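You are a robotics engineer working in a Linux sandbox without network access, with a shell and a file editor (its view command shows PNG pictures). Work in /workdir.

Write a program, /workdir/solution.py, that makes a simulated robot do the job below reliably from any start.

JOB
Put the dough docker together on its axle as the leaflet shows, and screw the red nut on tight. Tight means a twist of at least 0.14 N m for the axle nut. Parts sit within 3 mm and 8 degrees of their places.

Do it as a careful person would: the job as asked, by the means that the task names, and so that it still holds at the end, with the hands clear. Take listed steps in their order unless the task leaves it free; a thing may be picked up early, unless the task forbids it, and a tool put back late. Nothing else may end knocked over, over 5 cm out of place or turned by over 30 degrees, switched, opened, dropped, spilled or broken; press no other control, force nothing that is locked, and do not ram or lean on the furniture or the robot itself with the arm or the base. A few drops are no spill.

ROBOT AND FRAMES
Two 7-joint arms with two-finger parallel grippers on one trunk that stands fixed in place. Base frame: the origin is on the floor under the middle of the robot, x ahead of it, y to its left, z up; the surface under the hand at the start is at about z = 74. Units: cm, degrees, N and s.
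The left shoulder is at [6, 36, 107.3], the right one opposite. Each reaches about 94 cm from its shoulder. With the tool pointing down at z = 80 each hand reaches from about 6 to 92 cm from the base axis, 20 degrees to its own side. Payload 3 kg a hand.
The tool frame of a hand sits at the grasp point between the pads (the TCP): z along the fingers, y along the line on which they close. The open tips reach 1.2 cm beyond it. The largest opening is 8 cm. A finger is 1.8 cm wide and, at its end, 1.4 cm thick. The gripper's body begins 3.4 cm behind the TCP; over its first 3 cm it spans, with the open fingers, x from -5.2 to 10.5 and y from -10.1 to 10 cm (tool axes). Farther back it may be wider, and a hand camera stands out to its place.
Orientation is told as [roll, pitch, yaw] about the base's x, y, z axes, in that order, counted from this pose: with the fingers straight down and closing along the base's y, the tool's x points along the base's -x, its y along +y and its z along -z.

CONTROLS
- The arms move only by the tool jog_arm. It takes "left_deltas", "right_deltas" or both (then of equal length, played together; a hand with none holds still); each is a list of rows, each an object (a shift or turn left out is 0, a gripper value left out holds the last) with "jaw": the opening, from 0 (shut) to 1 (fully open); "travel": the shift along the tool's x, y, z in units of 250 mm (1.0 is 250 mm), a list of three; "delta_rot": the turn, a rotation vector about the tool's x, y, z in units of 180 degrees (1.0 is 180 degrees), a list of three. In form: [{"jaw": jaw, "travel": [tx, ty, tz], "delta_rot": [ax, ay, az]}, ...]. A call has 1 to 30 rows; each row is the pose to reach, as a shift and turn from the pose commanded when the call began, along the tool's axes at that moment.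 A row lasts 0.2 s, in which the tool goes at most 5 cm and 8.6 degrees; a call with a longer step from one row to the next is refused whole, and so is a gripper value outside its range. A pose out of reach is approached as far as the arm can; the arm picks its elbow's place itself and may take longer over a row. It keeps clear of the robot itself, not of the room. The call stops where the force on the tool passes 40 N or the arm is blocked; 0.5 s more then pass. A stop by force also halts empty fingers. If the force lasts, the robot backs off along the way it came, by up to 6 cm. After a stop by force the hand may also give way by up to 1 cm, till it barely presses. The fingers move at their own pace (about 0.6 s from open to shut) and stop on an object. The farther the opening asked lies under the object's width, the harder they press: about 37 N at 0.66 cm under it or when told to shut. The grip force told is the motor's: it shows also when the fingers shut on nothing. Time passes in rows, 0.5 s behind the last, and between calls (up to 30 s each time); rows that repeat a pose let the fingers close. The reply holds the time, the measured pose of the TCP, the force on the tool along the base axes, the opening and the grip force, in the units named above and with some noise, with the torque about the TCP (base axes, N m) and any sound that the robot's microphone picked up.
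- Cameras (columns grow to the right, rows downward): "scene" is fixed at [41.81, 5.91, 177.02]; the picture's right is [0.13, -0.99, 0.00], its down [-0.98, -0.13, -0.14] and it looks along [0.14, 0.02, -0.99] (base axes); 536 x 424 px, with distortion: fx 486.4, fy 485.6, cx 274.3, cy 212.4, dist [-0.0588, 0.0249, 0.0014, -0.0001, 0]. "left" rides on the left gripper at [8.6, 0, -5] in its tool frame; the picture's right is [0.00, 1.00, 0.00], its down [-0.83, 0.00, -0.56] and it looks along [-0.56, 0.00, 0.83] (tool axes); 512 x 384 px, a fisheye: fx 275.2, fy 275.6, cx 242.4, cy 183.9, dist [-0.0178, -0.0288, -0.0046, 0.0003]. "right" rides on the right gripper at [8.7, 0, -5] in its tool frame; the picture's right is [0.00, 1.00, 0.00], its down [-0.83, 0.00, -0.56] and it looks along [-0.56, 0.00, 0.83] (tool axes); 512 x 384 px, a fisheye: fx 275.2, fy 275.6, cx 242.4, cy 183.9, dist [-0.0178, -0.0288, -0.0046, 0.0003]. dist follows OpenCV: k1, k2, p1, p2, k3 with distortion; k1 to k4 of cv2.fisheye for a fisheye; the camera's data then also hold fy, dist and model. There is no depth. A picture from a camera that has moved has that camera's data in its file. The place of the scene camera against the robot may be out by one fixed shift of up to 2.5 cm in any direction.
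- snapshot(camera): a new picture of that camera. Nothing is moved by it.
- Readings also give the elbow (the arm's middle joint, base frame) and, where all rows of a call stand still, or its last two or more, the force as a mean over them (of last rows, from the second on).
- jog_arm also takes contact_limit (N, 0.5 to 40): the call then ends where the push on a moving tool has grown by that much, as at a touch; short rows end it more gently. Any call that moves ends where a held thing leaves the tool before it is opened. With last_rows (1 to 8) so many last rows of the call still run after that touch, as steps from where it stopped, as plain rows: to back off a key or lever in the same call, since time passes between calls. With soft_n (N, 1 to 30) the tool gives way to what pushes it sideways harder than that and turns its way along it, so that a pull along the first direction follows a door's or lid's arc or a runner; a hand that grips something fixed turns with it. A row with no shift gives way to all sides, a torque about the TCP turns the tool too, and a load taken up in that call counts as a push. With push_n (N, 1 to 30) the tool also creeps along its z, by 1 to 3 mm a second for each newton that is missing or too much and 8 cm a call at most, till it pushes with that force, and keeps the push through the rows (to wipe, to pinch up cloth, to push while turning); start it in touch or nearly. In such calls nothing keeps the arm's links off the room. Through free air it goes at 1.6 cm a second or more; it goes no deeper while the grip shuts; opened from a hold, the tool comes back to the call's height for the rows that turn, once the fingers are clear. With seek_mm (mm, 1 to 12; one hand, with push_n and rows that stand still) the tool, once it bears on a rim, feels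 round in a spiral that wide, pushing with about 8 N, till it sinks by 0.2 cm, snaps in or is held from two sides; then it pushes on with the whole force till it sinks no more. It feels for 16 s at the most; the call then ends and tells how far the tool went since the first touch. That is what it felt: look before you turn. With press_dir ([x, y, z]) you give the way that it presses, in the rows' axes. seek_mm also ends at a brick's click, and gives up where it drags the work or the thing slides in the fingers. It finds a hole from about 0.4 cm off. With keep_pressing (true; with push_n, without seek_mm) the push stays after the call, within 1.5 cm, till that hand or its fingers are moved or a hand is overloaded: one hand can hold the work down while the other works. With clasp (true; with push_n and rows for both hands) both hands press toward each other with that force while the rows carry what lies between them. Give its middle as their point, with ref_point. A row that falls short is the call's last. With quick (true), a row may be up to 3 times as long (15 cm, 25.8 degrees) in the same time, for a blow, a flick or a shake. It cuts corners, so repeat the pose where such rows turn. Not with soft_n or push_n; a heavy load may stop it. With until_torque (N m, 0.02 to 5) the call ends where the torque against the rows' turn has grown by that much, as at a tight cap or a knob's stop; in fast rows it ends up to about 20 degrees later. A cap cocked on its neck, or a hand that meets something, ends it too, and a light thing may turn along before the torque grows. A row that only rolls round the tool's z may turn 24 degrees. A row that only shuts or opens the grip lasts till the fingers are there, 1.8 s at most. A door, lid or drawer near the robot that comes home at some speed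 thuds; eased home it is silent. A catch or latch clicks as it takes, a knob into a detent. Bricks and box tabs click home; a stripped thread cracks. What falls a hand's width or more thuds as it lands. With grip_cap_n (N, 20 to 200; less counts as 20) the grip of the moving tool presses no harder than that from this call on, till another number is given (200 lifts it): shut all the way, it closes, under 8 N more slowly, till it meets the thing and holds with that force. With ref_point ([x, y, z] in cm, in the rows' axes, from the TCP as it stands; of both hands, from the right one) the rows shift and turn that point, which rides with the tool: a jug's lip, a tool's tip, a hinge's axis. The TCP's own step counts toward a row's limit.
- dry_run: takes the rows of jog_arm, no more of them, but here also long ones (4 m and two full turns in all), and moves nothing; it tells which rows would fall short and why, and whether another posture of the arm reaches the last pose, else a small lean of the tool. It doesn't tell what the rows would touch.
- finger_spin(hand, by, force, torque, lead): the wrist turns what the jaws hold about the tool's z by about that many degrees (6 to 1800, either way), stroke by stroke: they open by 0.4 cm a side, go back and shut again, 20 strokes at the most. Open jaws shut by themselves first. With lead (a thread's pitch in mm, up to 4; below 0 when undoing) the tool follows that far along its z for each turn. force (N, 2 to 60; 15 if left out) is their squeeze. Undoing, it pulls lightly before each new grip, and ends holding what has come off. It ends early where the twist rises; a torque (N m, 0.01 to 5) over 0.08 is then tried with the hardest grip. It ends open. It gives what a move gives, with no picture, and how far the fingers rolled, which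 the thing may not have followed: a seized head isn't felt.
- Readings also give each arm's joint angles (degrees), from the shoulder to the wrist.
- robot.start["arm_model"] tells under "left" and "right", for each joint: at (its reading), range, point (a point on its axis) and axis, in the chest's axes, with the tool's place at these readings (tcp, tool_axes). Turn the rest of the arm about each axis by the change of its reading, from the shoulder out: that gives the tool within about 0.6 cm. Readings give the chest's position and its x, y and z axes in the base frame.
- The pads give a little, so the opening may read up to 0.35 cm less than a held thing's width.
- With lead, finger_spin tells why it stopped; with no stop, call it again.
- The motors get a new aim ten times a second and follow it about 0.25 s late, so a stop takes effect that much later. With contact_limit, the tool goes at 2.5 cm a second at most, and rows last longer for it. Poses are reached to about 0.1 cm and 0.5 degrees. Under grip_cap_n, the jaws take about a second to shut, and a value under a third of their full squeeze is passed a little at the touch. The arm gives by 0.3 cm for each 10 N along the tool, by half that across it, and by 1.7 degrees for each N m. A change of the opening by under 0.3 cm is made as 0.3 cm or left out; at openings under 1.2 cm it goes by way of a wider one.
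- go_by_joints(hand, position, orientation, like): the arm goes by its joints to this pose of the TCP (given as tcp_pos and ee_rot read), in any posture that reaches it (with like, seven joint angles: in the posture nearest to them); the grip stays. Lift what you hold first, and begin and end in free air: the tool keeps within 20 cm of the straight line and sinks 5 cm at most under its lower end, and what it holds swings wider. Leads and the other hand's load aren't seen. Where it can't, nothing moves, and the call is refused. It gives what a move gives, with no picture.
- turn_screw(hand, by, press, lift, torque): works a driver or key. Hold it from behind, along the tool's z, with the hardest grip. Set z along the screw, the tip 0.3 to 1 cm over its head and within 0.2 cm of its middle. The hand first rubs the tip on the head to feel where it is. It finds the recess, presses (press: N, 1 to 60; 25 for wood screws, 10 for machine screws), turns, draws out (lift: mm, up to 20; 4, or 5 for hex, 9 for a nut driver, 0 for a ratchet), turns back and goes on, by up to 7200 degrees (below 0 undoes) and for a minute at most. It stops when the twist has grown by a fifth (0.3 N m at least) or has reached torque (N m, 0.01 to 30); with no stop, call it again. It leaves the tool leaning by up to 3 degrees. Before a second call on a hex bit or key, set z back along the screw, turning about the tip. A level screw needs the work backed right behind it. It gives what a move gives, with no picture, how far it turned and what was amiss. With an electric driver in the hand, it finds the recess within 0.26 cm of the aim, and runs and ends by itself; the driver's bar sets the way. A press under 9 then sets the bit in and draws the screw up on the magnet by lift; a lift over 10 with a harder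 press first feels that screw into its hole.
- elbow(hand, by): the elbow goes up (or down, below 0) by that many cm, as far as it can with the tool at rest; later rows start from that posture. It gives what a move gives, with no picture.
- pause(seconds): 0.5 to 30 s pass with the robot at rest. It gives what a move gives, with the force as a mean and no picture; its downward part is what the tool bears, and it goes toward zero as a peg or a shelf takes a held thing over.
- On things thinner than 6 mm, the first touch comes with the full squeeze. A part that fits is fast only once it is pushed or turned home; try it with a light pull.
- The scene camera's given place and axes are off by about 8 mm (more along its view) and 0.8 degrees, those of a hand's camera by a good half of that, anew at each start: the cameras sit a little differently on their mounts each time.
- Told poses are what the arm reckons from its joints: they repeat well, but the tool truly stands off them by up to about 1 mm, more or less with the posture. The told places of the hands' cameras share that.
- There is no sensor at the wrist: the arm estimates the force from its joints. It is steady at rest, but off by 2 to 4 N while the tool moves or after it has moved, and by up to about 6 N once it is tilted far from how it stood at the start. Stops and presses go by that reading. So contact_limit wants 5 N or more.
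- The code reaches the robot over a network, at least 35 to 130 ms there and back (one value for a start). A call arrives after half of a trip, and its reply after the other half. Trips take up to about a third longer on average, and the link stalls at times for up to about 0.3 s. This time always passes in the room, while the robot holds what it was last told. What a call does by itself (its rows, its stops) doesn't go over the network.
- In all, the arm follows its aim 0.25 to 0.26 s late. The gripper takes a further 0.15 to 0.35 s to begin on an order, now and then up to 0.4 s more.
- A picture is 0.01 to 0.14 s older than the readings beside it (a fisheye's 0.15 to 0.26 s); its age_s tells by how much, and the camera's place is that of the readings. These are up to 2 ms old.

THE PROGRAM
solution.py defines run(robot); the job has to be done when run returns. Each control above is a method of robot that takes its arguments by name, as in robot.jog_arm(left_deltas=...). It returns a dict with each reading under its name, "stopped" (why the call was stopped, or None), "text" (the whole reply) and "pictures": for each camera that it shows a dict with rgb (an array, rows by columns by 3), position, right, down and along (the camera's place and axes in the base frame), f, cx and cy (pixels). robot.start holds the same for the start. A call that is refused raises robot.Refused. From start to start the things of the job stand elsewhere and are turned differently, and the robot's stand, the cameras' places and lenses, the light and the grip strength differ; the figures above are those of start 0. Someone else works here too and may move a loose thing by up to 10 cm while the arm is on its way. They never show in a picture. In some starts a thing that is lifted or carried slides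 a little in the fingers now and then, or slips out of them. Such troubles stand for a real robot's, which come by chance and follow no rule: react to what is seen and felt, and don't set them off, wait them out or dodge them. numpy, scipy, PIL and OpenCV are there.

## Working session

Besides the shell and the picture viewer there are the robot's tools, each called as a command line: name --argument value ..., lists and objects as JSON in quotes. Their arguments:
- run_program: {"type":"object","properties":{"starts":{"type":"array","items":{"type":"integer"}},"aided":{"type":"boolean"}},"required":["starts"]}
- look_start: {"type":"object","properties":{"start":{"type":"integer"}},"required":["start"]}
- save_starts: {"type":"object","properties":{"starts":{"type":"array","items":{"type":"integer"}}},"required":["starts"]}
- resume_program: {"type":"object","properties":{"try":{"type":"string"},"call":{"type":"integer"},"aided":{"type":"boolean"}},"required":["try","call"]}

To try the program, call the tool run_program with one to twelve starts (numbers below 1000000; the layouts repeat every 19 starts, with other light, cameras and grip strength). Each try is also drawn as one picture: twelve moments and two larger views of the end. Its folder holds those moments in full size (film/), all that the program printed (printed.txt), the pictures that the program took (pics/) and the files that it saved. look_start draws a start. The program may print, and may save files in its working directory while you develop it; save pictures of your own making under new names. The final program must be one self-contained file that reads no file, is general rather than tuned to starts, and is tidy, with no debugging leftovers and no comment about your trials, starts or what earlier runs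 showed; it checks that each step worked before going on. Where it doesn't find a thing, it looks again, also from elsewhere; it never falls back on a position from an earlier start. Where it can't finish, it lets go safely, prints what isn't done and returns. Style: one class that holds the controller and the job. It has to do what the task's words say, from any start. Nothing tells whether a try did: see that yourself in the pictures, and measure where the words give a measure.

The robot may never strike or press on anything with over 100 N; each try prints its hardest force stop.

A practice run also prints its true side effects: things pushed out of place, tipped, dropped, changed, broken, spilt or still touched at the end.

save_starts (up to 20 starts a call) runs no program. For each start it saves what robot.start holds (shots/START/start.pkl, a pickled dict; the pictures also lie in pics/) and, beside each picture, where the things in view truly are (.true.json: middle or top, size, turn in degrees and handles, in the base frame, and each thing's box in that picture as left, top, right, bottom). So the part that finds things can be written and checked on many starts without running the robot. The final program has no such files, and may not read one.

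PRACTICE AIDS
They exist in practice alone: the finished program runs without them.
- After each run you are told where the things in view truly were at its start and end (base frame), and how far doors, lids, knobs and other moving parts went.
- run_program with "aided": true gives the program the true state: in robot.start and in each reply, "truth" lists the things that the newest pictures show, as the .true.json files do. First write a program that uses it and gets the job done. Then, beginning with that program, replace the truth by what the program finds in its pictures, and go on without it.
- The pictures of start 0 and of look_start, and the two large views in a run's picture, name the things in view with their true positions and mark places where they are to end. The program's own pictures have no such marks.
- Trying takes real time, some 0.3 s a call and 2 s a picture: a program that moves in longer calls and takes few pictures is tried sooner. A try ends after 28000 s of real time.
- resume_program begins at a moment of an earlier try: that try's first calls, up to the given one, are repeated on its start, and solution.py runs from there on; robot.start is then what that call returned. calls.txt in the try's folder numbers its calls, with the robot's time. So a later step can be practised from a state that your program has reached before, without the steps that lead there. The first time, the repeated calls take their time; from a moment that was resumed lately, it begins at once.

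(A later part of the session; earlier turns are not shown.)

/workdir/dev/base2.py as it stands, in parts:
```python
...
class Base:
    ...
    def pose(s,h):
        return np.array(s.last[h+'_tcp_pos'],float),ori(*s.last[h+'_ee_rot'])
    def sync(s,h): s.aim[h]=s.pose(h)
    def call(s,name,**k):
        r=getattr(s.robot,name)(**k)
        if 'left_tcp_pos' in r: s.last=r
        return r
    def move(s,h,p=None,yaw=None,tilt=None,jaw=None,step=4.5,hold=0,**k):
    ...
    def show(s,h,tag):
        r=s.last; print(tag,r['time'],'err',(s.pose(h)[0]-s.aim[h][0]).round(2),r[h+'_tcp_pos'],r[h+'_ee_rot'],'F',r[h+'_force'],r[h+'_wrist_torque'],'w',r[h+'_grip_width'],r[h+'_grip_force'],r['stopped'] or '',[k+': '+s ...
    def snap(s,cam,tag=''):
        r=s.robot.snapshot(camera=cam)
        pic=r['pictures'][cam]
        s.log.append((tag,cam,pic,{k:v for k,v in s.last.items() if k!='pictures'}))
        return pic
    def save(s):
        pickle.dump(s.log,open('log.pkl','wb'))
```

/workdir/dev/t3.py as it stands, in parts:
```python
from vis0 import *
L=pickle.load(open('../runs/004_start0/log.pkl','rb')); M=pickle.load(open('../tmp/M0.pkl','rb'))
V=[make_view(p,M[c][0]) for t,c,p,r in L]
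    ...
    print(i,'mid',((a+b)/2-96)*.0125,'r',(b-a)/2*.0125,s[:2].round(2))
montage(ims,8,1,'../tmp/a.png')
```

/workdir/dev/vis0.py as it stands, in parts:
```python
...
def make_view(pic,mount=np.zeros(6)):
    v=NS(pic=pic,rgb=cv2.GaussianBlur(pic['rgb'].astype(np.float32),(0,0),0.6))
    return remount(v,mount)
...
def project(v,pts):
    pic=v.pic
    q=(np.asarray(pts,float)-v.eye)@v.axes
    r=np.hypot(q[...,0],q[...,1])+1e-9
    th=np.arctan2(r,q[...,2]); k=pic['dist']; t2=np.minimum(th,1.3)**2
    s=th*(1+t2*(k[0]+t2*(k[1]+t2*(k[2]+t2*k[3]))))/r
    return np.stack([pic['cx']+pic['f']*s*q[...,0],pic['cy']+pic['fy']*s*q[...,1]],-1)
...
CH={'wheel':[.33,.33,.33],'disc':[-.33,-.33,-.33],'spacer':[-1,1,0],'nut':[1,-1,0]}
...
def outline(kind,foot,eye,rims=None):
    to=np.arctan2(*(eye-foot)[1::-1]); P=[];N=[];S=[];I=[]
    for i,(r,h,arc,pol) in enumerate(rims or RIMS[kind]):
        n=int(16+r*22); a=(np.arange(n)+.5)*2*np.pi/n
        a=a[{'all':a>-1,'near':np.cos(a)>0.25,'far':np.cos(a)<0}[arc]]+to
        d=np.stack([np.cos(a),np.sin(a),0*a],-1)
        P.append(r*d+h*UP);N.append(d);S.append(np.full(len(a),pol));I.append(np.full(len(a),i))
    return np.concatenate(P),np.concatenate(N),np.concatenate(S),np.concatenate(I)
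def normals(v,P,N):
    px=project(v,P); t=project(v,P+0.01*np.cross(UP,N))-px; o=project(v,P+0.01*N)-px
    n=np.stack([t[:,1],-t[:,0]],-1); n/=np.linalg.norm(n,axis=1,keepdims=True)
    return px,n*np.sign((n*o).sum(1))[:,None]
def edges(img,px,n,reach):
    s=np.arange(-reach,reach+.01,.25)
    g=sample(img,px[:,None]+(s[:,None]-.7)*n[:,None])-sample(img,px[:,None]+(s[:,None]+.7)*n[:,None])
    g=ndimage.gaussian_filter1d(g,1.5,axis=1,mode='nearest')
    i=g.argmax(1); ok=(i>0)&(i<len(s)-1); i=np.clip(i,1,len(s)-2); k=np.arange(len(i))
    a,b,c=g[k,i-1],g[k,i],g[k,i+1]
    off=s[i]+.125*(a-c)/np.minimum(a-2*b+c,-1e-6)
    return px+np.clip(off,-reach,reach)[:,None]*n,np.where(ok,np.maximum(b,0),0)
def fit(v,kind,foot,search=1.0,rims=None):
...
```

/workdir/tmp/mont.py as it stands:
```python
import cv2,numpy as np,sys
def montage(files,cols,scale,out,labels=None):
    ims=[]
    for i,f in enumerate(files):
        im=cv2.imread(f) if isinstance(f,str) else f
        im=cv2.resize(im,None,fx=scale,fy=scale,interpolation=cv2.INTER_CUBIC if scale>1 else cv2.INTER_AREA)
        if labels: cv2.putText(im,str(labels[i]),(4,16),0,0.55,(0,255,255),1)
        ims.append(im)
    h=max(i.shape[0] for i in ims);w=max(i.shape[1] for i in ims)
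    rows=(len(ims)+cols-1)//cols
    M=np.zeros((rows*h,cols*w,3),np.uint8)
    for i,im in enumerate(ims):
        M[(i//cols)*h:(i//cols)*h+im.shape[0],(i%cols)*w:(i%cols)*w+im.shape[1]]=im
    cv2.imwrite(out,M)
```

```bash
cd /workdir/dev; cat > t4.py <<'E'
from vis0 import *
import sys; sys.path.insert(0,'../tmp')
from mont import montage
L=pickle.load(open('../runs/005_start0/log.pkl','rb')); M=pickle.load(open('../tmp/M0.pkl','rb'))
def fit3(v,kind,foot,free,rims=None):
    img=v.rgb@np.float32(CH[kind]); foot=np.array(foot,float)
    P,N,S,I=outline(kind,foot,v.eye,rims)
    for reach in (3,2,1.5):
        px,n=normals(v,P+foot,N); n=n*S[:,None]
        hit,w=edges(img,px,n,reach); w=np.clip(w/6,0,1)
        res=lambda x:w*((project(v,P+foot+np.r_[x,0][:3])-hit)*n).sum(1)
        r=least_squares(res,[0]*free,loss='soft_l1',f_scale=.3); foot=foot+np.r_[r.x,0][:3]
    e=((project(v,P+foot)-hit)*n).sum(1)*S
    return foot,[(round(float(np.median(e[(I==i)&(w>.5)])),2) if ((I==i)&(w>.5)).any() else None,int(((I==i)&(w>.5)).sum()),int((I==i).sum())) for i in range(I.max()+1)],hit,w,project(v,P+foot)
ims=[]
for i,(t,c,p,r) in enumerate(L):
    st,kind=t.split()
    if st not in ('pre','grip','over','on'): continue
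    v=make_view(p,M[c][0]); tcp=np.array(r[c+'_tcp_pos'])
    if st=='pre': off=None
    if st=='grip': off=tcp[2]-74
    f0=np.r_[tcp[:2],74 if off is None else tcp[2]-off]
    f,q,_=fit(v,kind,f0,.5); f2,e2,hit,w,mod=fit3(v,kind,f,2); f3,e3,_,_,_=fit3(v,kind,f,3)
    print(i,t,c,'q',round(q,2),'rel',(f2-tcp).round(2),'free',(f3-f2).round(2),'abs',f2[:2].round(2),e2)
    if st in('over','grip') and i<24 or i>66:
        c0=mod.mean(0).astype(int); im=cv2.resize(p['rgb'][c0[1]-50:c0[1]+50,c0[0]-70:c0[0]+70,::-1],None,fx=4,fy=4,interpolation=cv2.INTER_CUBIC); im=(255*(im/255)**.6).astype('uint8')
        for a in mod: cv2.circle(im,tuple(((a-c0+[70.5,50.5])*4).astype(int).tolist()),1,(0,255,255),-1)
        for a in hit[w>.5]: cv2.circle(im,tuple(((a-c0+[70.5,50.5])*4).astype(int).tolist()),1,(0,0,255),-1)
        ims.append(im)
montage(ims[:6]+ims[-2:],3,1,'../tmp/a.png')
E
python3 t4.py
```

```text
1 pre disc left q 0.62 rel [ 0.02  0.11 -3.85] free [ 0.01  0.   -0.01] abs [69.4  10.74] [(0.1, 25, 25), (-0.18, 22, 22), (1.07, 3, 22), (0.09, 18, 26)]
2 grip disc left q 0.54 rel [ 0.   -0.04 -1.38] free [ 0.02 -0.   -0.01] abs [69.46 10.61] [(0.08, 21, 25), (-0.03, 18, 22), (0.76, 9, 22), (-0.06, 12, 26)]
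3 over disc left q 0.45 rel [ 0.1  -0.04 -1.38] free [-0.03 -0.    0.02] abs [63.43  0.95] [(-0.06, 18, 25), (-0.13, 17, 22), (0.49, 6, 22), (0.06, 12, 26)]
4 on disc left q 0.44 rel [ 0.08 -0.04 -1.38] free [-0.01  0.    0.01] abs [63.41  0.91] [(-0.07, 18, 25), (-0.04, 18, 22), (0.34, 6, 22), (-0.39, 6, 26)]
7 pre wheel left q 0.54 rel [-0.14 -0.01 -3.84] free [-0.09  0.    0.1 ] abs [49.56 29.67] [(-0.21, 39, 48), (0.58, 15, 26)]
8 grip wheel left q 0.38 rel [-0.18 -0.02 -1.32] free [-0.09 -0.    0.07] abs [49.53 29.62] [(-0.1, 26, 48), (0.27, 10, 26)]
9 over wheel left q 0.35 rel [-0.18 -0.07 -1.32] free [ 0.05 -0.02 -0.03] abs [63.19  0.9 ] [(-0.03, 22, 48), (0.25, 11, 26)]
10 on wheel left q 0.19 rel [-0.17 -0.02 -1.32] free [-0.37  0.05  0.29] abs [63.18  0.95] [(-0.07, 18, 48), (0.12, 6, 26)]
13 pre spacer left q 0.6 rel [-0.09  0.14 -3.85] free [-0.11  0.07  0.13] abs [56.03 12.16] [(-0.3, 29, 35), (-0.39, 14, 14), (0.27, 14, 26)]
14 grip spacer left q 0.2 rel [-0.02 -0.04 -1.41] free [-0.22  0.14  0.18] abs [56.14 12.  ] [(-0.67, 9, 35), (-0.87, 11, 14), (0.16, 7, 26)]
15 over spacer left q 0.33 rel [-0.09 -0.07 -1.41] free [-0.12  0.01  0.09] abs [63.25  0.92] [(-0.22, 13, 35), (-0.31, 14, 14), (0.5, 7, 26)]
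16 on spacer left q 0.19 rel [-0.08 -0.05 -1.41] free [-0.06  0.01  0.05] abs [63.26  0.89] [(-0.4, 11, 35), (-0.04, 14, 14), (None, 0, 26)]
19 pre wheel left q 0.45 rel [-0.04  0.1  -3.82] free [-0.11  0.03  0.12] abs [49.65 11.33] [(-0.34, 39, 48), (0.38, 11, 26)]
20 grip wheel left q 0.36 rel [-0.05 -0.   -1.39] free [ 0.04 -0.   -0.03] abs [49.69 11.25] [(0.01, 24, 48), (0.03, 11, 26)]
21 over wheel left q 0.3 rel [-0.1  -0.06 -1.39] free [-0.01  0.    0.  ] abs [63.25  0.9 ] [(-0.42, 21, 48), (0.26, 13, 26)]
22 on wheel left q 0.3 rel [-0.08 -0.04 -1.39] free [-0.35  0.04  0.27] abs [63.26  0.95] [(-0.19, 20, 48), (0.4, 8, 26)]
25 pre spacer left q 0.57 rel [ 0.08 -0.01 -3.85] free [-0.23  0.26  0.33] abs [57.45  8.44] [(-0.41, 24, 35), (-0.67, 10, 14), (-0.13, 22, 26)]
26 grip spacer left q 0.35 rel [-0.1  -0.09 -1.38] free [-0.12  0.23  0.17] abs [57.36  8.35] [(-0.18, 17, 35), (-0.82, 7, 14), (-0.17, 14, 26)]
27 over spacer left q 0.33 rel [-0.04 -0.03 -1.38] free [-0.18  0.    0.13] abs [63.29  0.91] [(-0.54, 11, 35), (-0.37, 14, 14), (0.72, 6, 26)]
28 on spacer left q 0.33 rel [-0.05 -0.05 -1.38] free [-0.14  0.01  0.1 ] abs [63.29  0.88] [(-0.57, 15, 35), (-0.15, 14, 14), (0.14, 6, 26)]
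31 pre wheel left q 0.54 rel [-0.08 -0.05 -3.87] free [-0.1   0.    0.11] abs [60.94 17.89] [(-0.29, 43, 48), (0.61, 13, 26)]
32 grip wheel left q 0.39 rel [-0.02  0.01 -1.38] free [-0.02 -0.01  0.02] abs [60.94 17.88] [(0.02, 29, 48), (0.27, 11, 26)]
33 over wheel left q 0.32 rel [ 0.04 -0.06 -1.38] free [ 0.14 -0.02 -0.08] abs [63.33  0.91] [(0.03, 27, 48), (0.26, 12, 26)]
34 on wheel left q 0.3 rel [-0.03 -0.05 -1.38] free [-0.32  0.04  0.23] abs [63.26  0.95] [(-0.15, 20, 48), (0.22, 8, 26)]
37 pre spacer right q 0.32 rel [ 0.07  0.03 -3.93] free [-0.31 -0.04  0.36] abs [54.31 -6.93] [(-1.22, 9, 35), (-0.61, 13, 14), (0.16, 17, 26)]
38 grip spacer right q 0.07 rel [ 0.06  0.07 -1.41] free [-0.26 -0.07  0.24] abs [54.31 -6.84] [(-1.3, 1, 35), (-0.14, 11, 14), (0.47, 3, 26)]
39 over spacer right q 0.28 rel [ 0.07  0.02 -1.41] free [-0.16 -0.    0.13] abs [63.3   1.17] [(-0.67, 15, 35), (-0.24, 14, 14), (0.09, 5, 26)]
40 on spacer right q 0.25 rel [ 0.04  0.06 -1.41] free [-0.19 -0.02  0.16] abs [63.33  1.15] [(-0.6, 12, 35), (-0.32, 13, 14), (-0.15, 3, 26)]
43 pre wheel right q 0.54 rel [ 0.06 -0.06 -3.94] free [-0.11 -0.    0.11] abs [ 51.54 -20.09] [(-0.36, 44, 48), (0.43, 20, 26)]
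44 grip wheel right q 0.46 rel [ 0.02  0.05 -1.38] free [-0.1  -0.01  0.08] abs [ 51.5  -20.03] [(-0.04, 29, 48), (0.23, 13, 26)]
45 over wheel right q 0.31 rel [ 0.19 -0.05 -1.38] free [-0.09  0.    0.07] abs [63.31  1.02] [(-0.29, 17, 48), (-0.25, 13, 26)]
46 on wheel right q 0.11 rel [-0.23  0.03 -1.38] free [ 0.14 -0.01 -0.12] abs [62.85  1.13] [(0.27, 13, 48), (0.77, 5, 26)]
49 pre spacer right q 0.36 rel [ 0.18 -0.25 -3.98] free [0.28 0.04 0.49] abs [74.34 -6.81] [(-0.37, 9, 35), (-0.17, 11, 14), (0.72, 17, 26)]
50 grip spacer right q 0.21 rel [ 0.18 -0.15 -1.45] free [0.28 0.02 0.39] abs [74.34 -6.78] [(-0.17, 6, 35), (-0.27, 12, 14), (0.71, 10, 26)]
51 over spacer right q 0.25 rel [-0.21  0.04 -1.45] free [-0.15 -0.01  0.2 ] abs [62.94  1.21] [(-0.57, 7, 35), (-0.2, 12, 14), (0.74, 11, 26)]
52 on spacer right q 0.28 rel [-0.21  0.05 -1.45] free [-0.14 -0.01  0.19] abs [62.93  1.22] [(-0.56, 8, 35), (-0.36, 14, 14), (0.62, 11, 26)]
55 pre wheel left q 0.49 rel [ 0.13  0.01 -3.84] free [ 0.12 -0.01  0.13] abs [73.04  2.04] [(-0.35, 41, 48), (0.51, 10, 26)]
56 grip wheel left q 0.27 rel [ 0.12 -0.11 -1.38] free [0.26 0.04 0.16] abs [73.09  1.92] [(-0.15, 22, 48), (0.23, 12, 26)]
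57 over wheel left q 0.36 rel [-0.3  -0.02 -1.38] free [-0.03  0.    0.02] abs [62.97  0.95] [(0.09, 23, 48), (0.39, 11, 26)]
58 on wheel left q 0.27 rel [-0.35 -0.02 -1.38] free [-0.3   0.02  0.24] abs [62.95  1.  ] [(-0.12, 21, 48), (0.3, 5, 26)]
61 pre disc left q 0.55 rel [ 0.13  0.02 -3.85] free [-0.03  0.    0.02] abs [72.82 30.09] [(0.01, 24, 25), (-0.21, 22, 22), (None, 0, 22), (0.17, 14, 26)]
62 grip disc left q 0.55 rel [ 0.13 -0.06 -1.33] free [ 0.01 -0.   -0.01] abs [72.84 30.1 ] [(0.02, 22, 25), (-0.09, 17, 22), (0.81, 6, 22), (-0.04, 13, 26)]
63 over disc left q 0.54 rel [ 0.12 -0.02 -1.33] free [ 0.04 -0.01 -0.03] abs [63.4  1. ] [(0.13, 22, 25), (0.0, 19, 22), (0.55, 7, 22), (-0.13, 13, 26)]
64 on disc left q 0.42 rel [ 0.03 -0.06 -1.33] free [ 0.01 -0.   -0.01] abs [63.32  0.98] [(-0.14, 20, 25), (0.04, 17, 22), (1.09, 4, 22), (-0.91, 8, 26)]
66 pre nut right q 0.61 rel [-0.05 -0.12 -4.07] free [-0.07 -0.01  0.08] abs [ 53.   -11.34] [(-0.29, 26, 44), (-0.18, 18, 18)]
67 grip nut right q 0.37 rel [ 0.08  0.02 -1.78] free [-0.11 -0.    0.1 ] abs [ 53.1  -11.19] [(-0.77, 22, 44), (-0.25, 17, 18)]
68 over nut right q 0.5 rel [ 0.09  0.03 -1.78] free [-0.1   0.    0.08] abs [63.13  1.28] [(-0.73, 26, 44), (-0.2, 18, 18)]
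```

View /workdir/tmp/a.png

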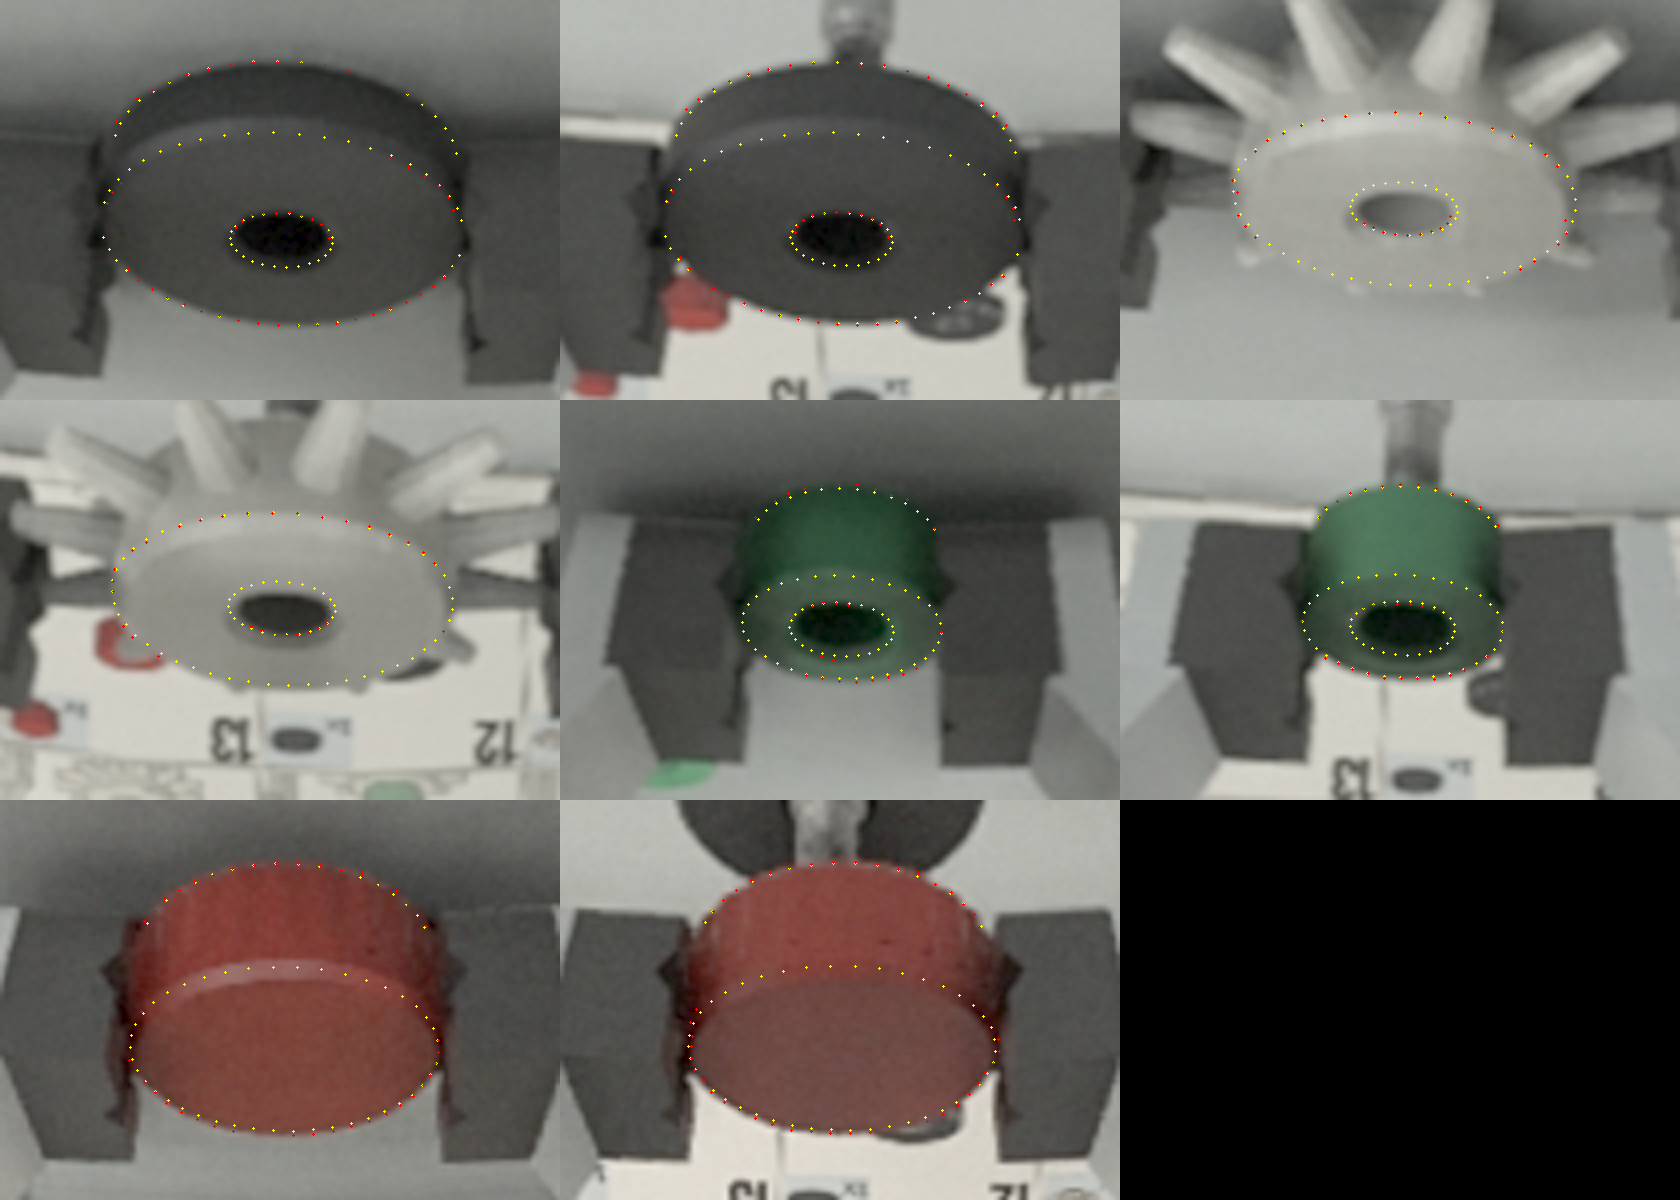

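```bash
cd /workdir; cat dev/base2.py > solution.py; cat >> solution.py <<'E'
def run(robot):
    b=Base(robot); h='left'
    def settle(): b.call('pause',seconds=.5); b.sync(h)
    settle(); b.snap(h,'ref')
    def go(dx,dy,lim):
        p=np.array([63.33+dx,.97+dy,91.2])
        b.move(h,p,0,0); settle(); b.move(h,p,0,0,hold=2)
        r=b.move(h,p-[0,0,3.2],contact_limit=lim,step=.4); print(dx,dy,lim,r[h+'_tcp_pos'],r[h+'_force'],bool(r['stopped']),r[h+'_grip_width'])
        b.move(h,[*b.aim[h][0][:2],91.2])
    for d in (0,.04,-.04,.08,-.08,.12,-.12,.18,-.18,.25,-.25,.32,-.32): go(0,d,8)
    b.snap(h,'a')
    for d in (.04,-.04,.08,-.08,.12,-.12,.18,-.18,.25,-.25,.32,-.32): go(d,0,8)
    b.snap(h,'b')
    for d in (.08,-.08,.12,-.12,.18,-.18,.25,-.25): go(d,0,18)
    b.snap(h,'c')
    for d in (.2,.4):
        p=np.array([63.33+d,.97,91.0]); b.move(h,p,0,0,hold=3)
        for i in range(2):
            r=b.call('jog_arm',left_deltas=[{}]*6,push_n=8,seek_mm=5); b.sync(h); b.show(h,'seek')
        b.snap(h,'seek'); b.move(h,[*b.aim[h][0][:2],91.2])
    b.save()
E
```

```text
(no output)
```

resume_program --try "runs/005_start0" --call 48

```text
start 0: the program ran to its end; ended at 321 s after 180 calls; force stops 0; side effects: dd spacer0 is still touched; picture: runs/009_start0/film.png
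truly, at the start (base frame, cm): end disc middle [69.5, 10.7, 74.4], turned -173.0 degrees; pin wheel middle [51.6, -20.1, 74.6], turned -120.0 degrees; wheel spacer middle [56.2, 12.1, 74.5], turned 8.0 degrees; pin wheel middle [49.7, 29.7, 74.6], turned -41.0 degrees; wheel spacer middle [57.5, 8.5, 74.5], turned 13.0 degrees; pin wheel middle [49.8, 11.3, 74.6], turned 67.0 degrees; wheel spacer middle [54.3, -7.0, 74.5], turned -157.0 degrees; pin wheel middle [61.1, 17.9, 74.6], turned 85.0 degrees; wheel spacer middle [74.3, -6.7, 74.5], turned -58.0 degrees; pin wheel middle [73.1, 2.0, 74.6], turned 48.0 degrees; end disc middle [72.9, 30.1, 74.4], turned -106.0 degrees; axle nut middle [53.2, -11.3, 74.9], turned -172.0 degrees; docker frame middle [63.3, -6.4, 82.8], turned -90.0 degrees; stone spring middle [55.3, -36.5, 74.8], turned -90.0 degrees; crank washer middle [62.3, -36.5, 74.2], turned -90.0 degrees; crank nut middle [70.3, -36.0, 74.9], turned -90.0 degrees
truly, at the end (base frame, cm): end disc middle [63.3, 1.1, 77.0], turned -172.0 degrees; pin wheel middle [51.6, -20.1, 74.6], turned -120.0 degrees; wheel spacer middle [63.1, 1.1, 89.8], turned 44.0 degrees; pin wheel middle [63.3, 1.1, 78.0], turned -45.0 degrees; wheel spacer middle [57.5, 8.5, 74.5], turned 13.0 degrees; pin wheel middle [49.8, 11.3, 74.6], turned 67.0 degrees; wheel spacer middle [54.3, -7.0, 74.5], turned -157.0 degrees; pin wheel middle [61.1, 17.9, 74.6], turned 85.0 degrees; wheel spacer middle [74.3, -6.7, 74.5], turned -58.0 degrees; pin wheel middle [73.1, 2.0, 74.6], turned 48.0 degrees; end disc middle [72.9, 30.1, 74.4], turned -106.0 degrees; axle nut middle [53.2, -11.3, 74.9], turned -172.0 degrees; docker frame middle [63.3, -6.3, 82.8], turned -90.0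 degrees; dough docker leaflet middle [91.7, -5.5, 87.3], turned -93.0 degrees; bed stone middle [55.3, -43.5, 74.8], turned -90.0 degrees; stone spring middle [55.3, -36.5, 74.8], turned -90.0 degrees
1.69
0 0.18 8 [63.37, 1.12, 87.99] [-1.8, -1.0, 2.5] False 1.69
0 -0.18 8 [63.43, 0.84, 90.67] [-1.0, 1.6, 1.0] True 1.69
0 0.25 8 [63.31, 1.17, 88.07] [-0.7, -0.9, 1.9] False 1.69
0 -0.25 8 [63.48, 0.8, 90.66] [-0.9, 0.0, 1.3] True 1.69
0 0.32 8 [63.33, 1.22, 89.57] [-0.6, -1.4, 0.3] True 1.69
0 -0.32 8 [63.38, 0.63, 90.76] [-0.4, 1.5, 1.7] True 1.69
0.04 0 8 [63.37, 0.99, 88.01] [-1.1, 0.1, 2.2] False 1.69
-0.04 0 8 [63.33, 0.97, 87.93] [-1.5, 0.8, 1.9] False 1.69
0.08 0 8 [63.38, 0.98, 88.04] [-1.3, 0.0, 3.5] False 1.69
-0.08 0 8 [63.2, 0.96, 88.01] [-0.8, 0.6, 2.3] False 1.69
0.12 0 8 [63.46, 0.93, 88.06] [-0.4, 0.2, 2.7] False 1.69
-0.12 0 8 [63.13, 0.99, 88.03] [-1.7, 0.9, 2.4] False 1.69
0.18 0 8 [63.51, 0.95, 89.5] [1.2, 0.0, 0.2] True 1.69
-0.18 0 8 [63.09, 0.96, 87.98] [-1.0, -0.5, 1.9] False 1.69
0.25 0 8 [63.57, 0.95, 89.49] [0.2, 0.4, 1.0] True 1.69
-0.25 0 8 [63.1, 0.96, 87.99] [-1.8, 0.2, 2.2] False 1.69
0.32 0 8 [63.75, 0.96, 90.77] [-2.4, 1.0, 1.5] True 1.69
-0.32 0 8 [63.04, 0.99, 90.72] [-0.3, 1.5, 0.9] True 1.69
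0.08 0 18 [63.43, 0.98, 87.98] [-0.5, 0.1, 3.1] False 1.69
-0.08 0 18 [63.26, 0.96, 88.01] [-1.8, 0.8, 2.7] False 1.69
0.12 0 18 [63.5, 0.94, 87.96] [-0.8, 1.0, 2.7] False 1.69
-0.12 0 18 [63.2, 1.0, 87.98] [-1.1, 1.2, 2.6] False 1.69
0.18 0 18 [63.52, 0.98, 87.94] [-2.1, 0.2, 2.4] False 1.69
-0.18 0 18 [63.12, 0.99, 87.96] [-1.3, 1.3, 2.4] False 1.69
0.25 0 18 [63.52, 1.02, 87.96] [-1.3, 1.1, 2.5] False 1.69
-0.25 0 18 [63.1, 0.98, 87.97] [-1.5, 0.1, 2.4] False 1.69
seek 267.5 err [0. 0. 0.] [63.1, 1.05, 85.98] [-0.1, -0.7, -0.3] F [2.2, -0.9, 2.0] [0.05, -0.03, -0.05] w 1.69 36.9 stopped in row 6 (left hand): it sank and bears again, or is held from two sides; the commanded pose is now the measured one ['the left tool went since the first touch: [-0.44, 0.06, 0.01]']
seek 284.8 err [0. 0. 0.] [63.53, 1.24, 85.98] [-0.3, 0.8, -1.4] F [-5.1, 2.6, 8.8] [-0.01, 0.01, 0.0] w 1.69 37.1  ['the left tool went since the first touch: [0.38, 0.19, 0.04]']
seek 302.7 err [0. 0. 0.] [63.3, 1.01, 85.94] [-0.4, -0.5, -0.1] F [-0.8, 0.9, 2.1] [-0.1, 0.0, 0.15] w 1.69 36.3 stopped in row 6 (left hand): it sank and bears again, or is held from two sides; the commanded pose is now the measured one ['the left tool went since the first touch: [-0.47, 0.08, -4.84]']
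seek 319.9 err [0. 0. 0.] [63.29, 0.99, 85.93] [-0.4, -0.7, -1.9] F [-1.7, -0.4, 9.1] [0.13, -0.11, 0.09] w 1.69 37.4  ['the left tool went since the first touch: [-0.06, -0.01, 0.0]']
```

```bash
cd /workdir; head -8 runs/009_start0/printed.txt; python3 -c "
import sys,pickle,cv2; sys.path.insert(0,'tmp')
from mont import *
L=pickle.load(open('runs/009_start0/log.pkl','rb'))
ims=[p['rgb'][190:384,130:330,::-1].copy() for t,c,p,r in L]
montage(ims,6,1.6,'tmp/a.png',[l[0] for l in L])
"
```

```text
0 0 8 [63.25, 0.92, 87.95] [0.2, 0.3, 2.3] False 1.71
0 0.04 8 [63.28, 1.02, 87.94] [-0.8, 1.0, 1.5] False 1.71
0 -0.04 8 [63.35, 0.92, 89.52] [-0.1, -0.5, 0.9] True 1.69
0 0.08 8 [63.33, 1.09, 87.98] [-0.9, 0.9, 2.0] False 1.69
0 -0.08 8 [63.34, 0.88, 90.5] [-0.8, 0.2, 0.2] True 1.69
0 0.12 8 [63.33, 1.09, 87.95] [-1.5, 1.2, 2.5] False 1.69
0 -0.12 8 [63.34, 0.94, 89.47] [-0.4, 0.5, -0.5] True 1.69
0 0.18 8 [63.37, 1.12, 87.99] [-1.8, -1.0, 2.5] False 1.69
```

View /workdir/tmp/a.png

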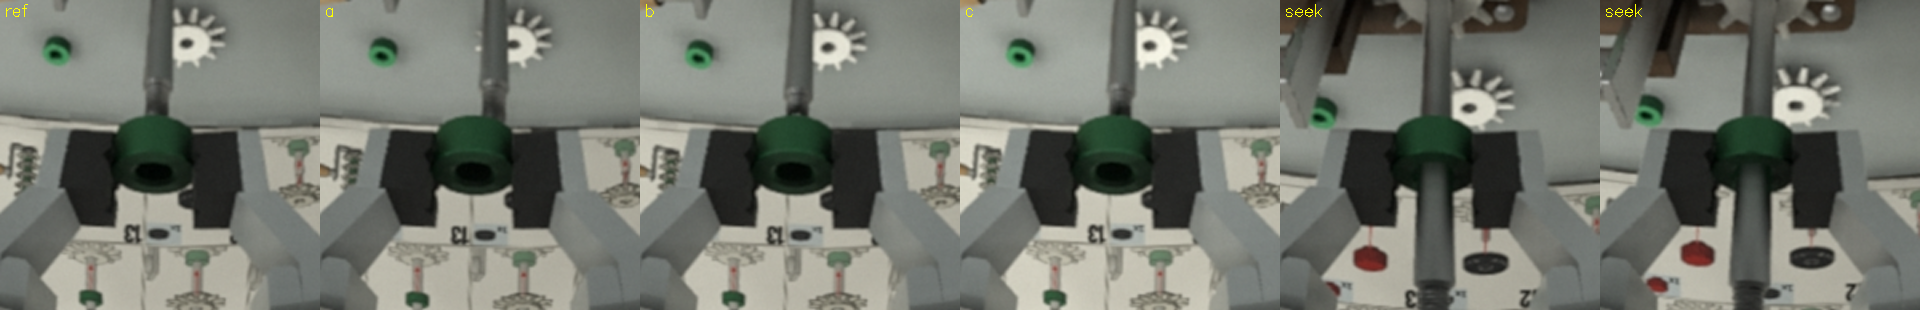

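```bash
cd /workdir/dev; cat > t5.py <<'E'
from vis0 import *
import sys; sys.path.insert(0,'../tmp')
from mont import montage
def top(pic,res=4):
    y,x=np.meshgrid(np.arange(70,-70,-1/res),np.arange(120,15,-1/res)); P=np.stack([x,y,74+0*x],-1)
    if pic['model']=='fisheye': px=project(make_view(pic),P)
    else:
        q=(P-pic['position'])@np.column_stack([pic['right'],pic['down'],pic['along']]); u=q[...,0]/q[...,2]; w=q[...,1]/q[...,2]; r2=np.minimum(u*u+w*w,1); s=1+pic['dist'][0]*r2+pic['dist'][1]*r2*r2
        px=np.stack([pic['cx']+pic['f']*u*s,pic['cy']+pic['fy']*w*s],-1)
    px=px.astype('float32'); im=cv2.remap(pic['rgb'][...,::-1].copy(),px[...,0],px[...,1],cv2.INTER_LINEAR)
    for a in range(0,im.shape[1],10*res):
        for b in range(0,im.shape[0],10*res): cv2.circle(im,(a,b),1,(0,255,255),-1)
    return im
ims=[];lab=[]
for s,c in [(0,'left'),(0,'right'),(1,'scene'),(5,'scene'),(5,'left'),(5,'right'),(7,'left'),(10,'left'),(15,'left'),(2,'right'),(14,'right'),(17,'left')]:
    ims.append(top(pickle.load(open(f'../shots/{s}/start.pkl','rb'))['pictures'][c])); lab.append(f'{s} {c}')
montage(ims,3,1,'../tmp/a.png',lab)
E
python3 t5.py; python3 - <<'E'
import pickle,json
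for s in range(19):
    d=pickle.load(open(f'/workdir/shots/{s}/start.pkl','rb'))
    o={}
    for c in ['scene','left','right']:
        for t in json.load(open(f'/workdir/shots/{s}/pics/000_{c}.true.json'))['things']:
            if t['name'] not in ('pin wheel','wheel spacer','end disc','axle nut','docker frame'): o[t['name']]=(t['centre'],t['size'])
    if s in (0,1,3,5,7,10,12): print(s,o)
    print(s,[(round(p['f'],1),p['rgb'].shape[:2],round(p['cx']),round(p['cy'])) for c,p in d['pictures'].items()], d['pictures']['left']['dist'], d['chest position'])
E
```

```text
0 {'stone spring': ([55.3, -36.5, 74.8], [1.3, 1.3, 1.6]), 'crank washer': ([62.3, -36.5, 74.2], [2.1, 2.1, 0.5]), 'crank nut': ([70.3, -36.0, 74.9], [2.7, 2.7, 1.7])}
0 [(486.4, (424, 536), 274, 212), (275.2, (384, 512), 242, 184), (275.2, (384, 512), 242, 184)] [-0.0178 -0.0288 -0.0046  0.0003] [-0.01, 0.0, 107.32]
1 {'stone casing': ([63.8, -43.5, 76.6], [5.9, 5.9, 5.3]), 'stone spring': ([55.3, -36.5, 74.8], [1.3, 1.3, 1.6]), 'crank washer': ([62.3, -36.5, 74.2], [2.1, 2.1, 0.5]), 'crank nut': ([70.3, -36.0, 74.9], [2.7, 2.7, 1.7])}
1 [(464.8, (424, 536), 274, 212), (275.2, (384, 512), 242, 184), (275.2, (384, 512), 242, 184)] [-0.0178 -0.0288 -0.0046  0.0003] [0.01, -0.0, 107.31]
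2 [(453.6, (424, 536), 274, 212), (275.2, (384, 512), 242, 184), (275.2, (384, 512), 242, 184)] [-0.0178 -0.0288 -0.0046  0.0003] [0.01, -0.0, 107.28]
3 {'stone spring': ([55.3, -36.5, 74.8], [1.3, 1.3, 1.6]), 'crank washer': ([62.3, -36.5, 74.2], [2.1, 2.1, 0.5]), 'bed stone': ([55.3, -43.5, 74.8], [4.7, 4.7, 1.6])}
3 [(538.9, (424, 536), 274, 212), (275.2, (384, 512), 242, 184), (275.2, (384, 512), 242, 184)] [-0.0178 -0.0288 -0.0046  0.0003] [0.0, -0.0, 107.3]
4 [(538.9, (424, 536), 274, 212), (275.2, (384, 512), 242, 184), (275.2, (384, 512), 242, 184)] [-0.0178 -0.0288 -0.0046  0.0003] [-0.01, -0.01, 107.28]
5 {'stone spring': ([65.3, -36.5, 74.8], [1.3, 1.3, 1.6]), 'crank washer': ([72.3, -36.5, 74.2], [2.1, 2.1, 0.5]), 'crank nut': ([80.3, -36.0, 74.9], [2.7, 2.7, 1.7])}
5 [(427.5, (424, 536), 274, 212), (275.2, (384, 512), 242, 184), (275.2, (384, 512), 242, 184)] [-0.0178 -0.0288 -0.0046  0.0003] [-0.0, -0.01, 107.33]
6 [(538.9, (424, 536), 274, 212), (275.2, (384, 512), 242, 184), (275.2, (384, 512), 242, 184)] [-0.0178 -0.0288 -0.0046  0.0003] [0.01, 0.01, 107.3]
7 {'crank washer': ([62.3, -31.5, 74.2], [2.1, 2.1, 0.5]), 'crank nut': ([70.3, -31.0, 74.9], [2.7, 2.7, 1.7]), 'stone spring': ([55.3, -31.5, 74.8], [1.3, 1.3, 1.6])}
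7 [(484.0, (424, 536), 274, 212), (275.2, (384, 512), 242, 184), (275.2, (384, 512), 242, 184)] [-0.0178 -0.0288 -0.0046  0.0003] [-0.01, 0.0, 107.3]
8 [(538.9, (424, 536), 274, 212), (275.2, (384, 512), 242, 184), (275.2, (384, 512), 242, 184)] [-0.0178 -0.0288 -0.0046  0.0003] [0.01, 0.01, 107.31]
9 [(503.2, (424, 536), 274, 212), (275.2, (384, 512), 242, 184), (275.2, (384, 512), 242, 184)] [-0.0178 -0.0288 -0.0046  0.0003] [0.01, -0.01, 107.31]
10 {'stone spring': ([60.3, -31.5, 74.8], [1.3, 1.3, 1.6]), 'stone casing': ([68.8, -38.5, 76.6], [5.9, 5.9, 5.3]), 'bed stone': ([60.3, -38.5, 74.8], [4.7, 4.7, 1.6]), 'crank washer': ([67.3, -31.5, 74.2], [2.1, 2.1, 0.5])}
10 [(506.1, (424, 536), 274, 212), (275.2, (384, 512), 242, 184), (275.2, (384, 512), 242, 184)] [-0.0178 -0.0288 -0.0046  0.0003] [-0.01, 0.01, 107.29]
11 [(502.8, (424, 536), 274, 212), (275.2, (384, 512), 242, 184), (275.2, (384, 512), 242, 184)] [-0.0178 -0.0288 -0.0046  0.0003] [-0.01, -0.0, 107.29]
12 {'crank nut': ([70.3, -26.0, 74.9], [2.7, 2.7, 1.7]), 'stone casing': ([63.8, -33.5, 76.6], [5.9, 5.9, 5.3]), 'crank washer': ([62.3, -26.5, 74.2], [2.1, 2.1, 0.5])}
12 [(490.2, (424, 536), 274, 212), (275.2, (384, 512), 242, 184), (275.2, (384, 512), 242, 184)] [-0.0178 -0.0288 -0.0046  0.0003] [-0.0, -0.03, 107.28]
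13 [(538.9, (424, 536), 274, 212), (275.2, (384, 512), 242, 184), (275.2, (384, 512), 242, 184)] [-0.0178 -0.0288 -0.0046  0.0003] [-0.0, -0.02, 107.3]
14 [(538.9, (424, 536), 274, 212), (275.2, (384, 512), 242, 184), (275.2, (384, 512), 242, 184)] [-0.0178 -0.0288 -0.0046  0.0003] [0.01, -0.02, 107.29]
15 [(534.7, (424, 536), 274, 212), (275.2, (384, 512), 242, 184), (275.2, (384, 512), 242, 184)] [-0.0178 -0.0288 -0.0046  0.0003] [-0.01, -0.0, 107.3]
16 [(426.2, (424, 536), 274, 212), (275.2, (384, 512), 242, 184), (275.2, (384, 512), 242, 184)] [-0.0178 -0.0288 -0.0046  0.0003] [0.01, -0.0, 107.29]
17 [(538.9, (424, 536), 274, 212), (275.2, (384, 512), 242, 184), (275.2, (384, 512), 242, 184)] [-0.0178 -0.0288 -0.0046  0.0003] [0.0, 0.0, 107.31]
18 [(461.3, (424, 536), 274, 212), (275.2, (384, 512), 242, 184), (275.2, (384, 512), 242, 184)] [-0.0178 -0.0288 -0.0046  0.0003] [0.0, -0.01, 107.3]
```

View /workdir/tmp/a.png

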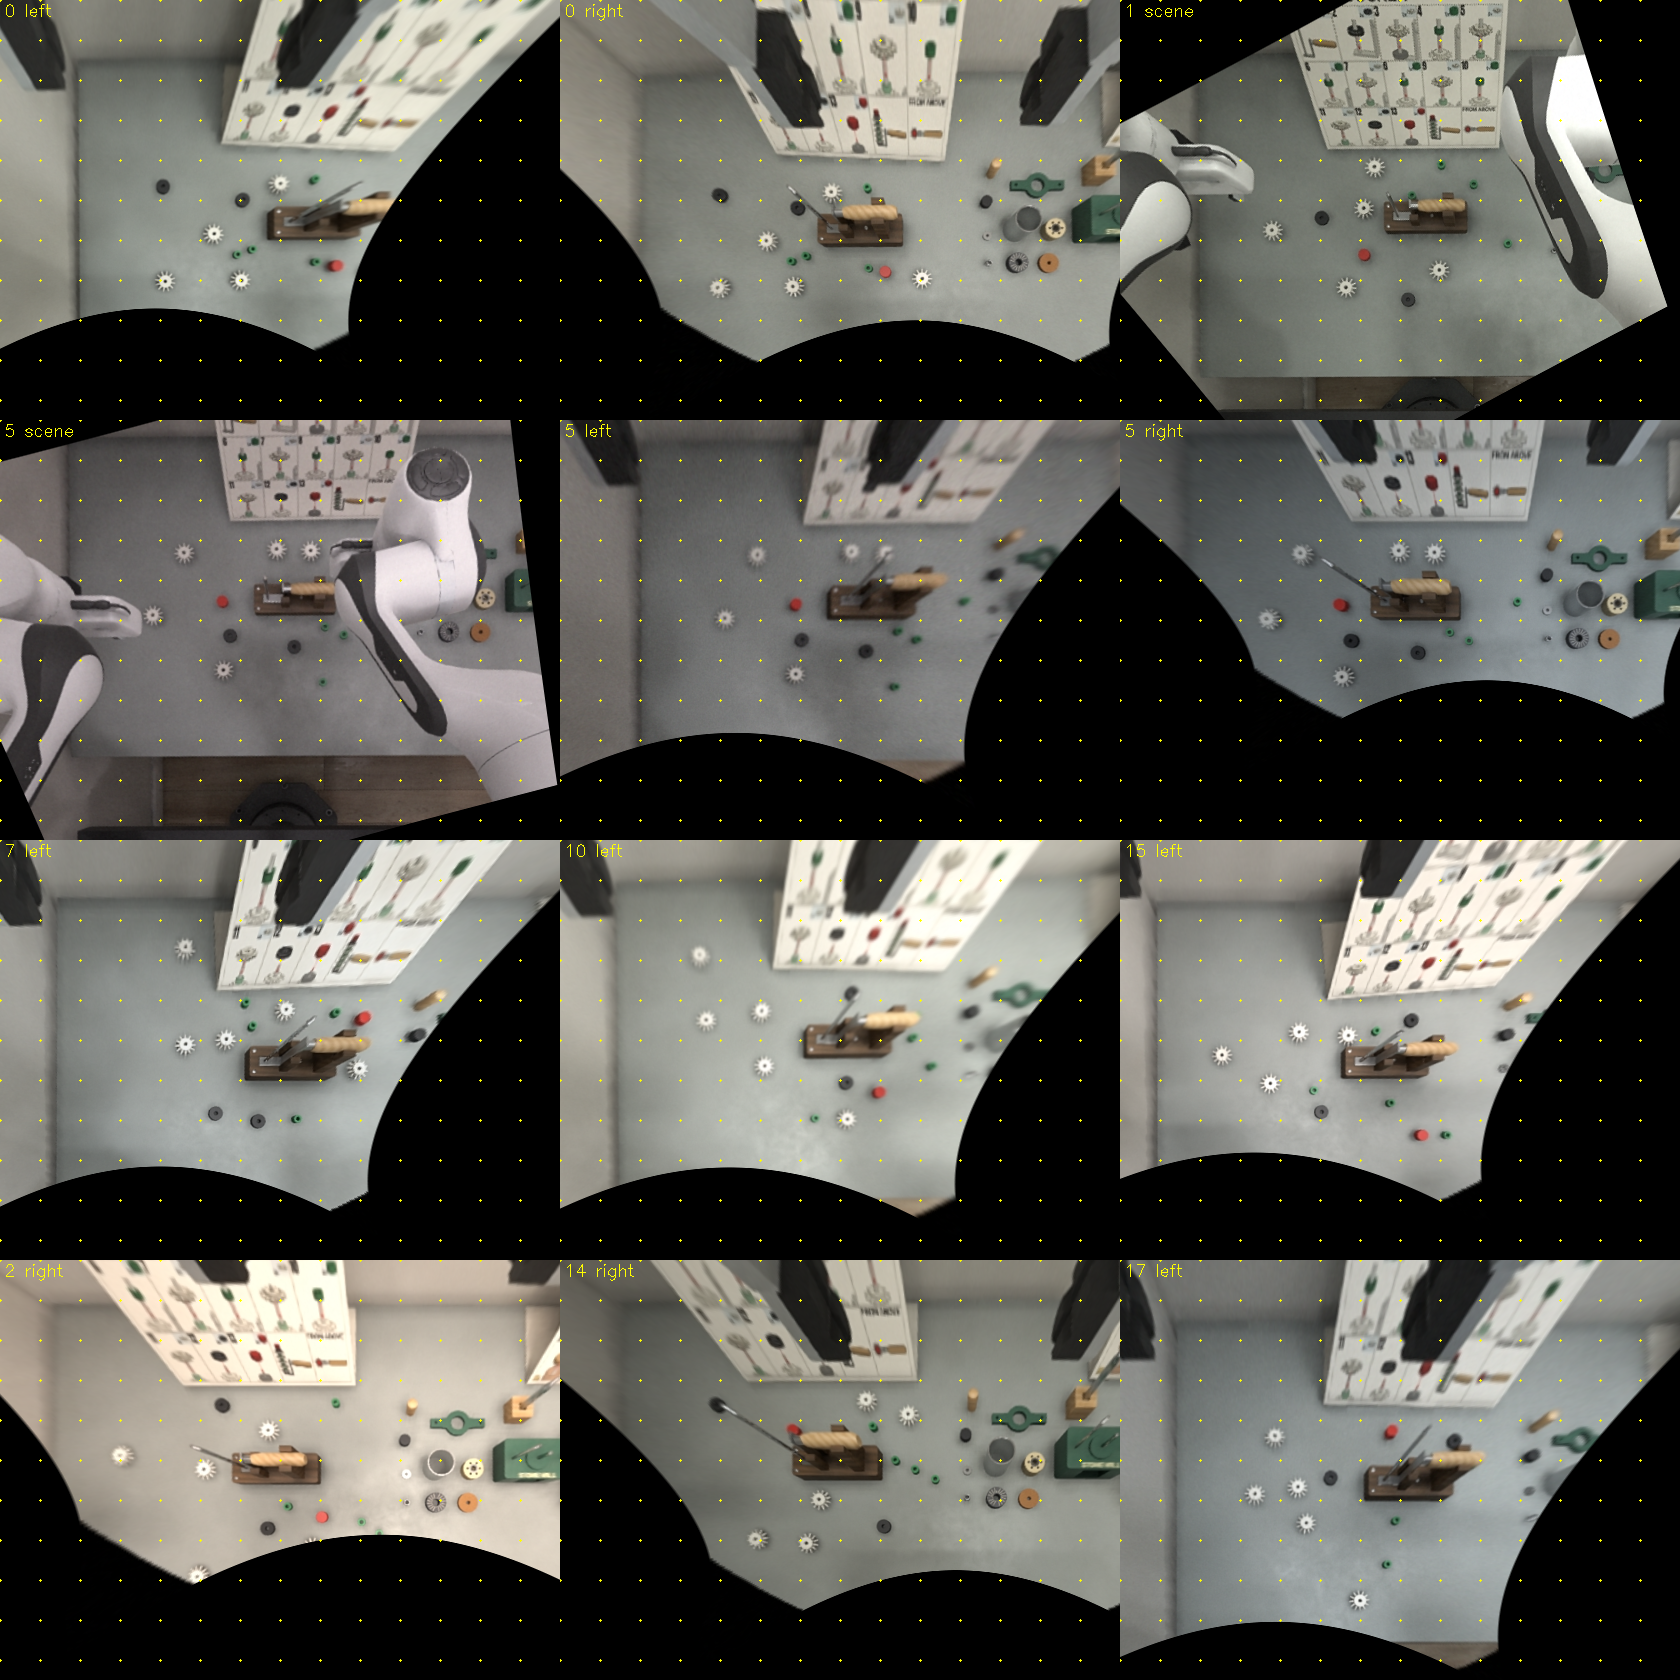

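```bash
cd /workdir; cat dev/base2.py > solution.py; cat >> solution.py <<'E'
def run(robot):
    b=Base(robot); h='left'
    b.move('right',[38,-34,105]); b.show('right','park')
    for x,t in ((40,0),(40,-15),(40,-22),(40,-30),(40,-40),(36,25),(36,45),(36,55),(36,65),(36,75)):
        b.move(h,[x,19,84],0,t,jaw=.3,hold=2)
        b.move(h,[x,19,74],contact_limit=6,step=.35); 
        r=b.last; print(t,r[h+'_tcp_pos'],r[h+'_ee_rot'],r[h+'_force'],r[h+'_wrist_torque'],bool(r['stopped']),r[h+'_joint angles'])
        if t in (65,-30): b.snap('scene')
        b.move(h,[x,19,84])
    b.move(h,[50,25,95],0,0)
    for p,yaw,tilt in (([85,36,80],0,0),([86,36,80],0,0),([87,36,80],0,0),([88,36,80],0,0),([92,36,82],0,-25),([93,36,82],0,-25),([94,36,82],0,-25),([95,36,82],0,-25)):
        b.move(h,[80,36,85],yaw,tilt); b.move(h,p,yaw,tilt,hold=3); r=b.last; print(p,tilt,r[h+'_tcp_pos'],r[h+'_ee_rot'],r['stopped'],r[h+'_joint angles'],r[h+'_elbow'],r[h+'_force'],[k for k in r if not k.startswith(('left','right','chest'))])
        b.sync(h)
    b.save()
E
```

```text
(no output)
```

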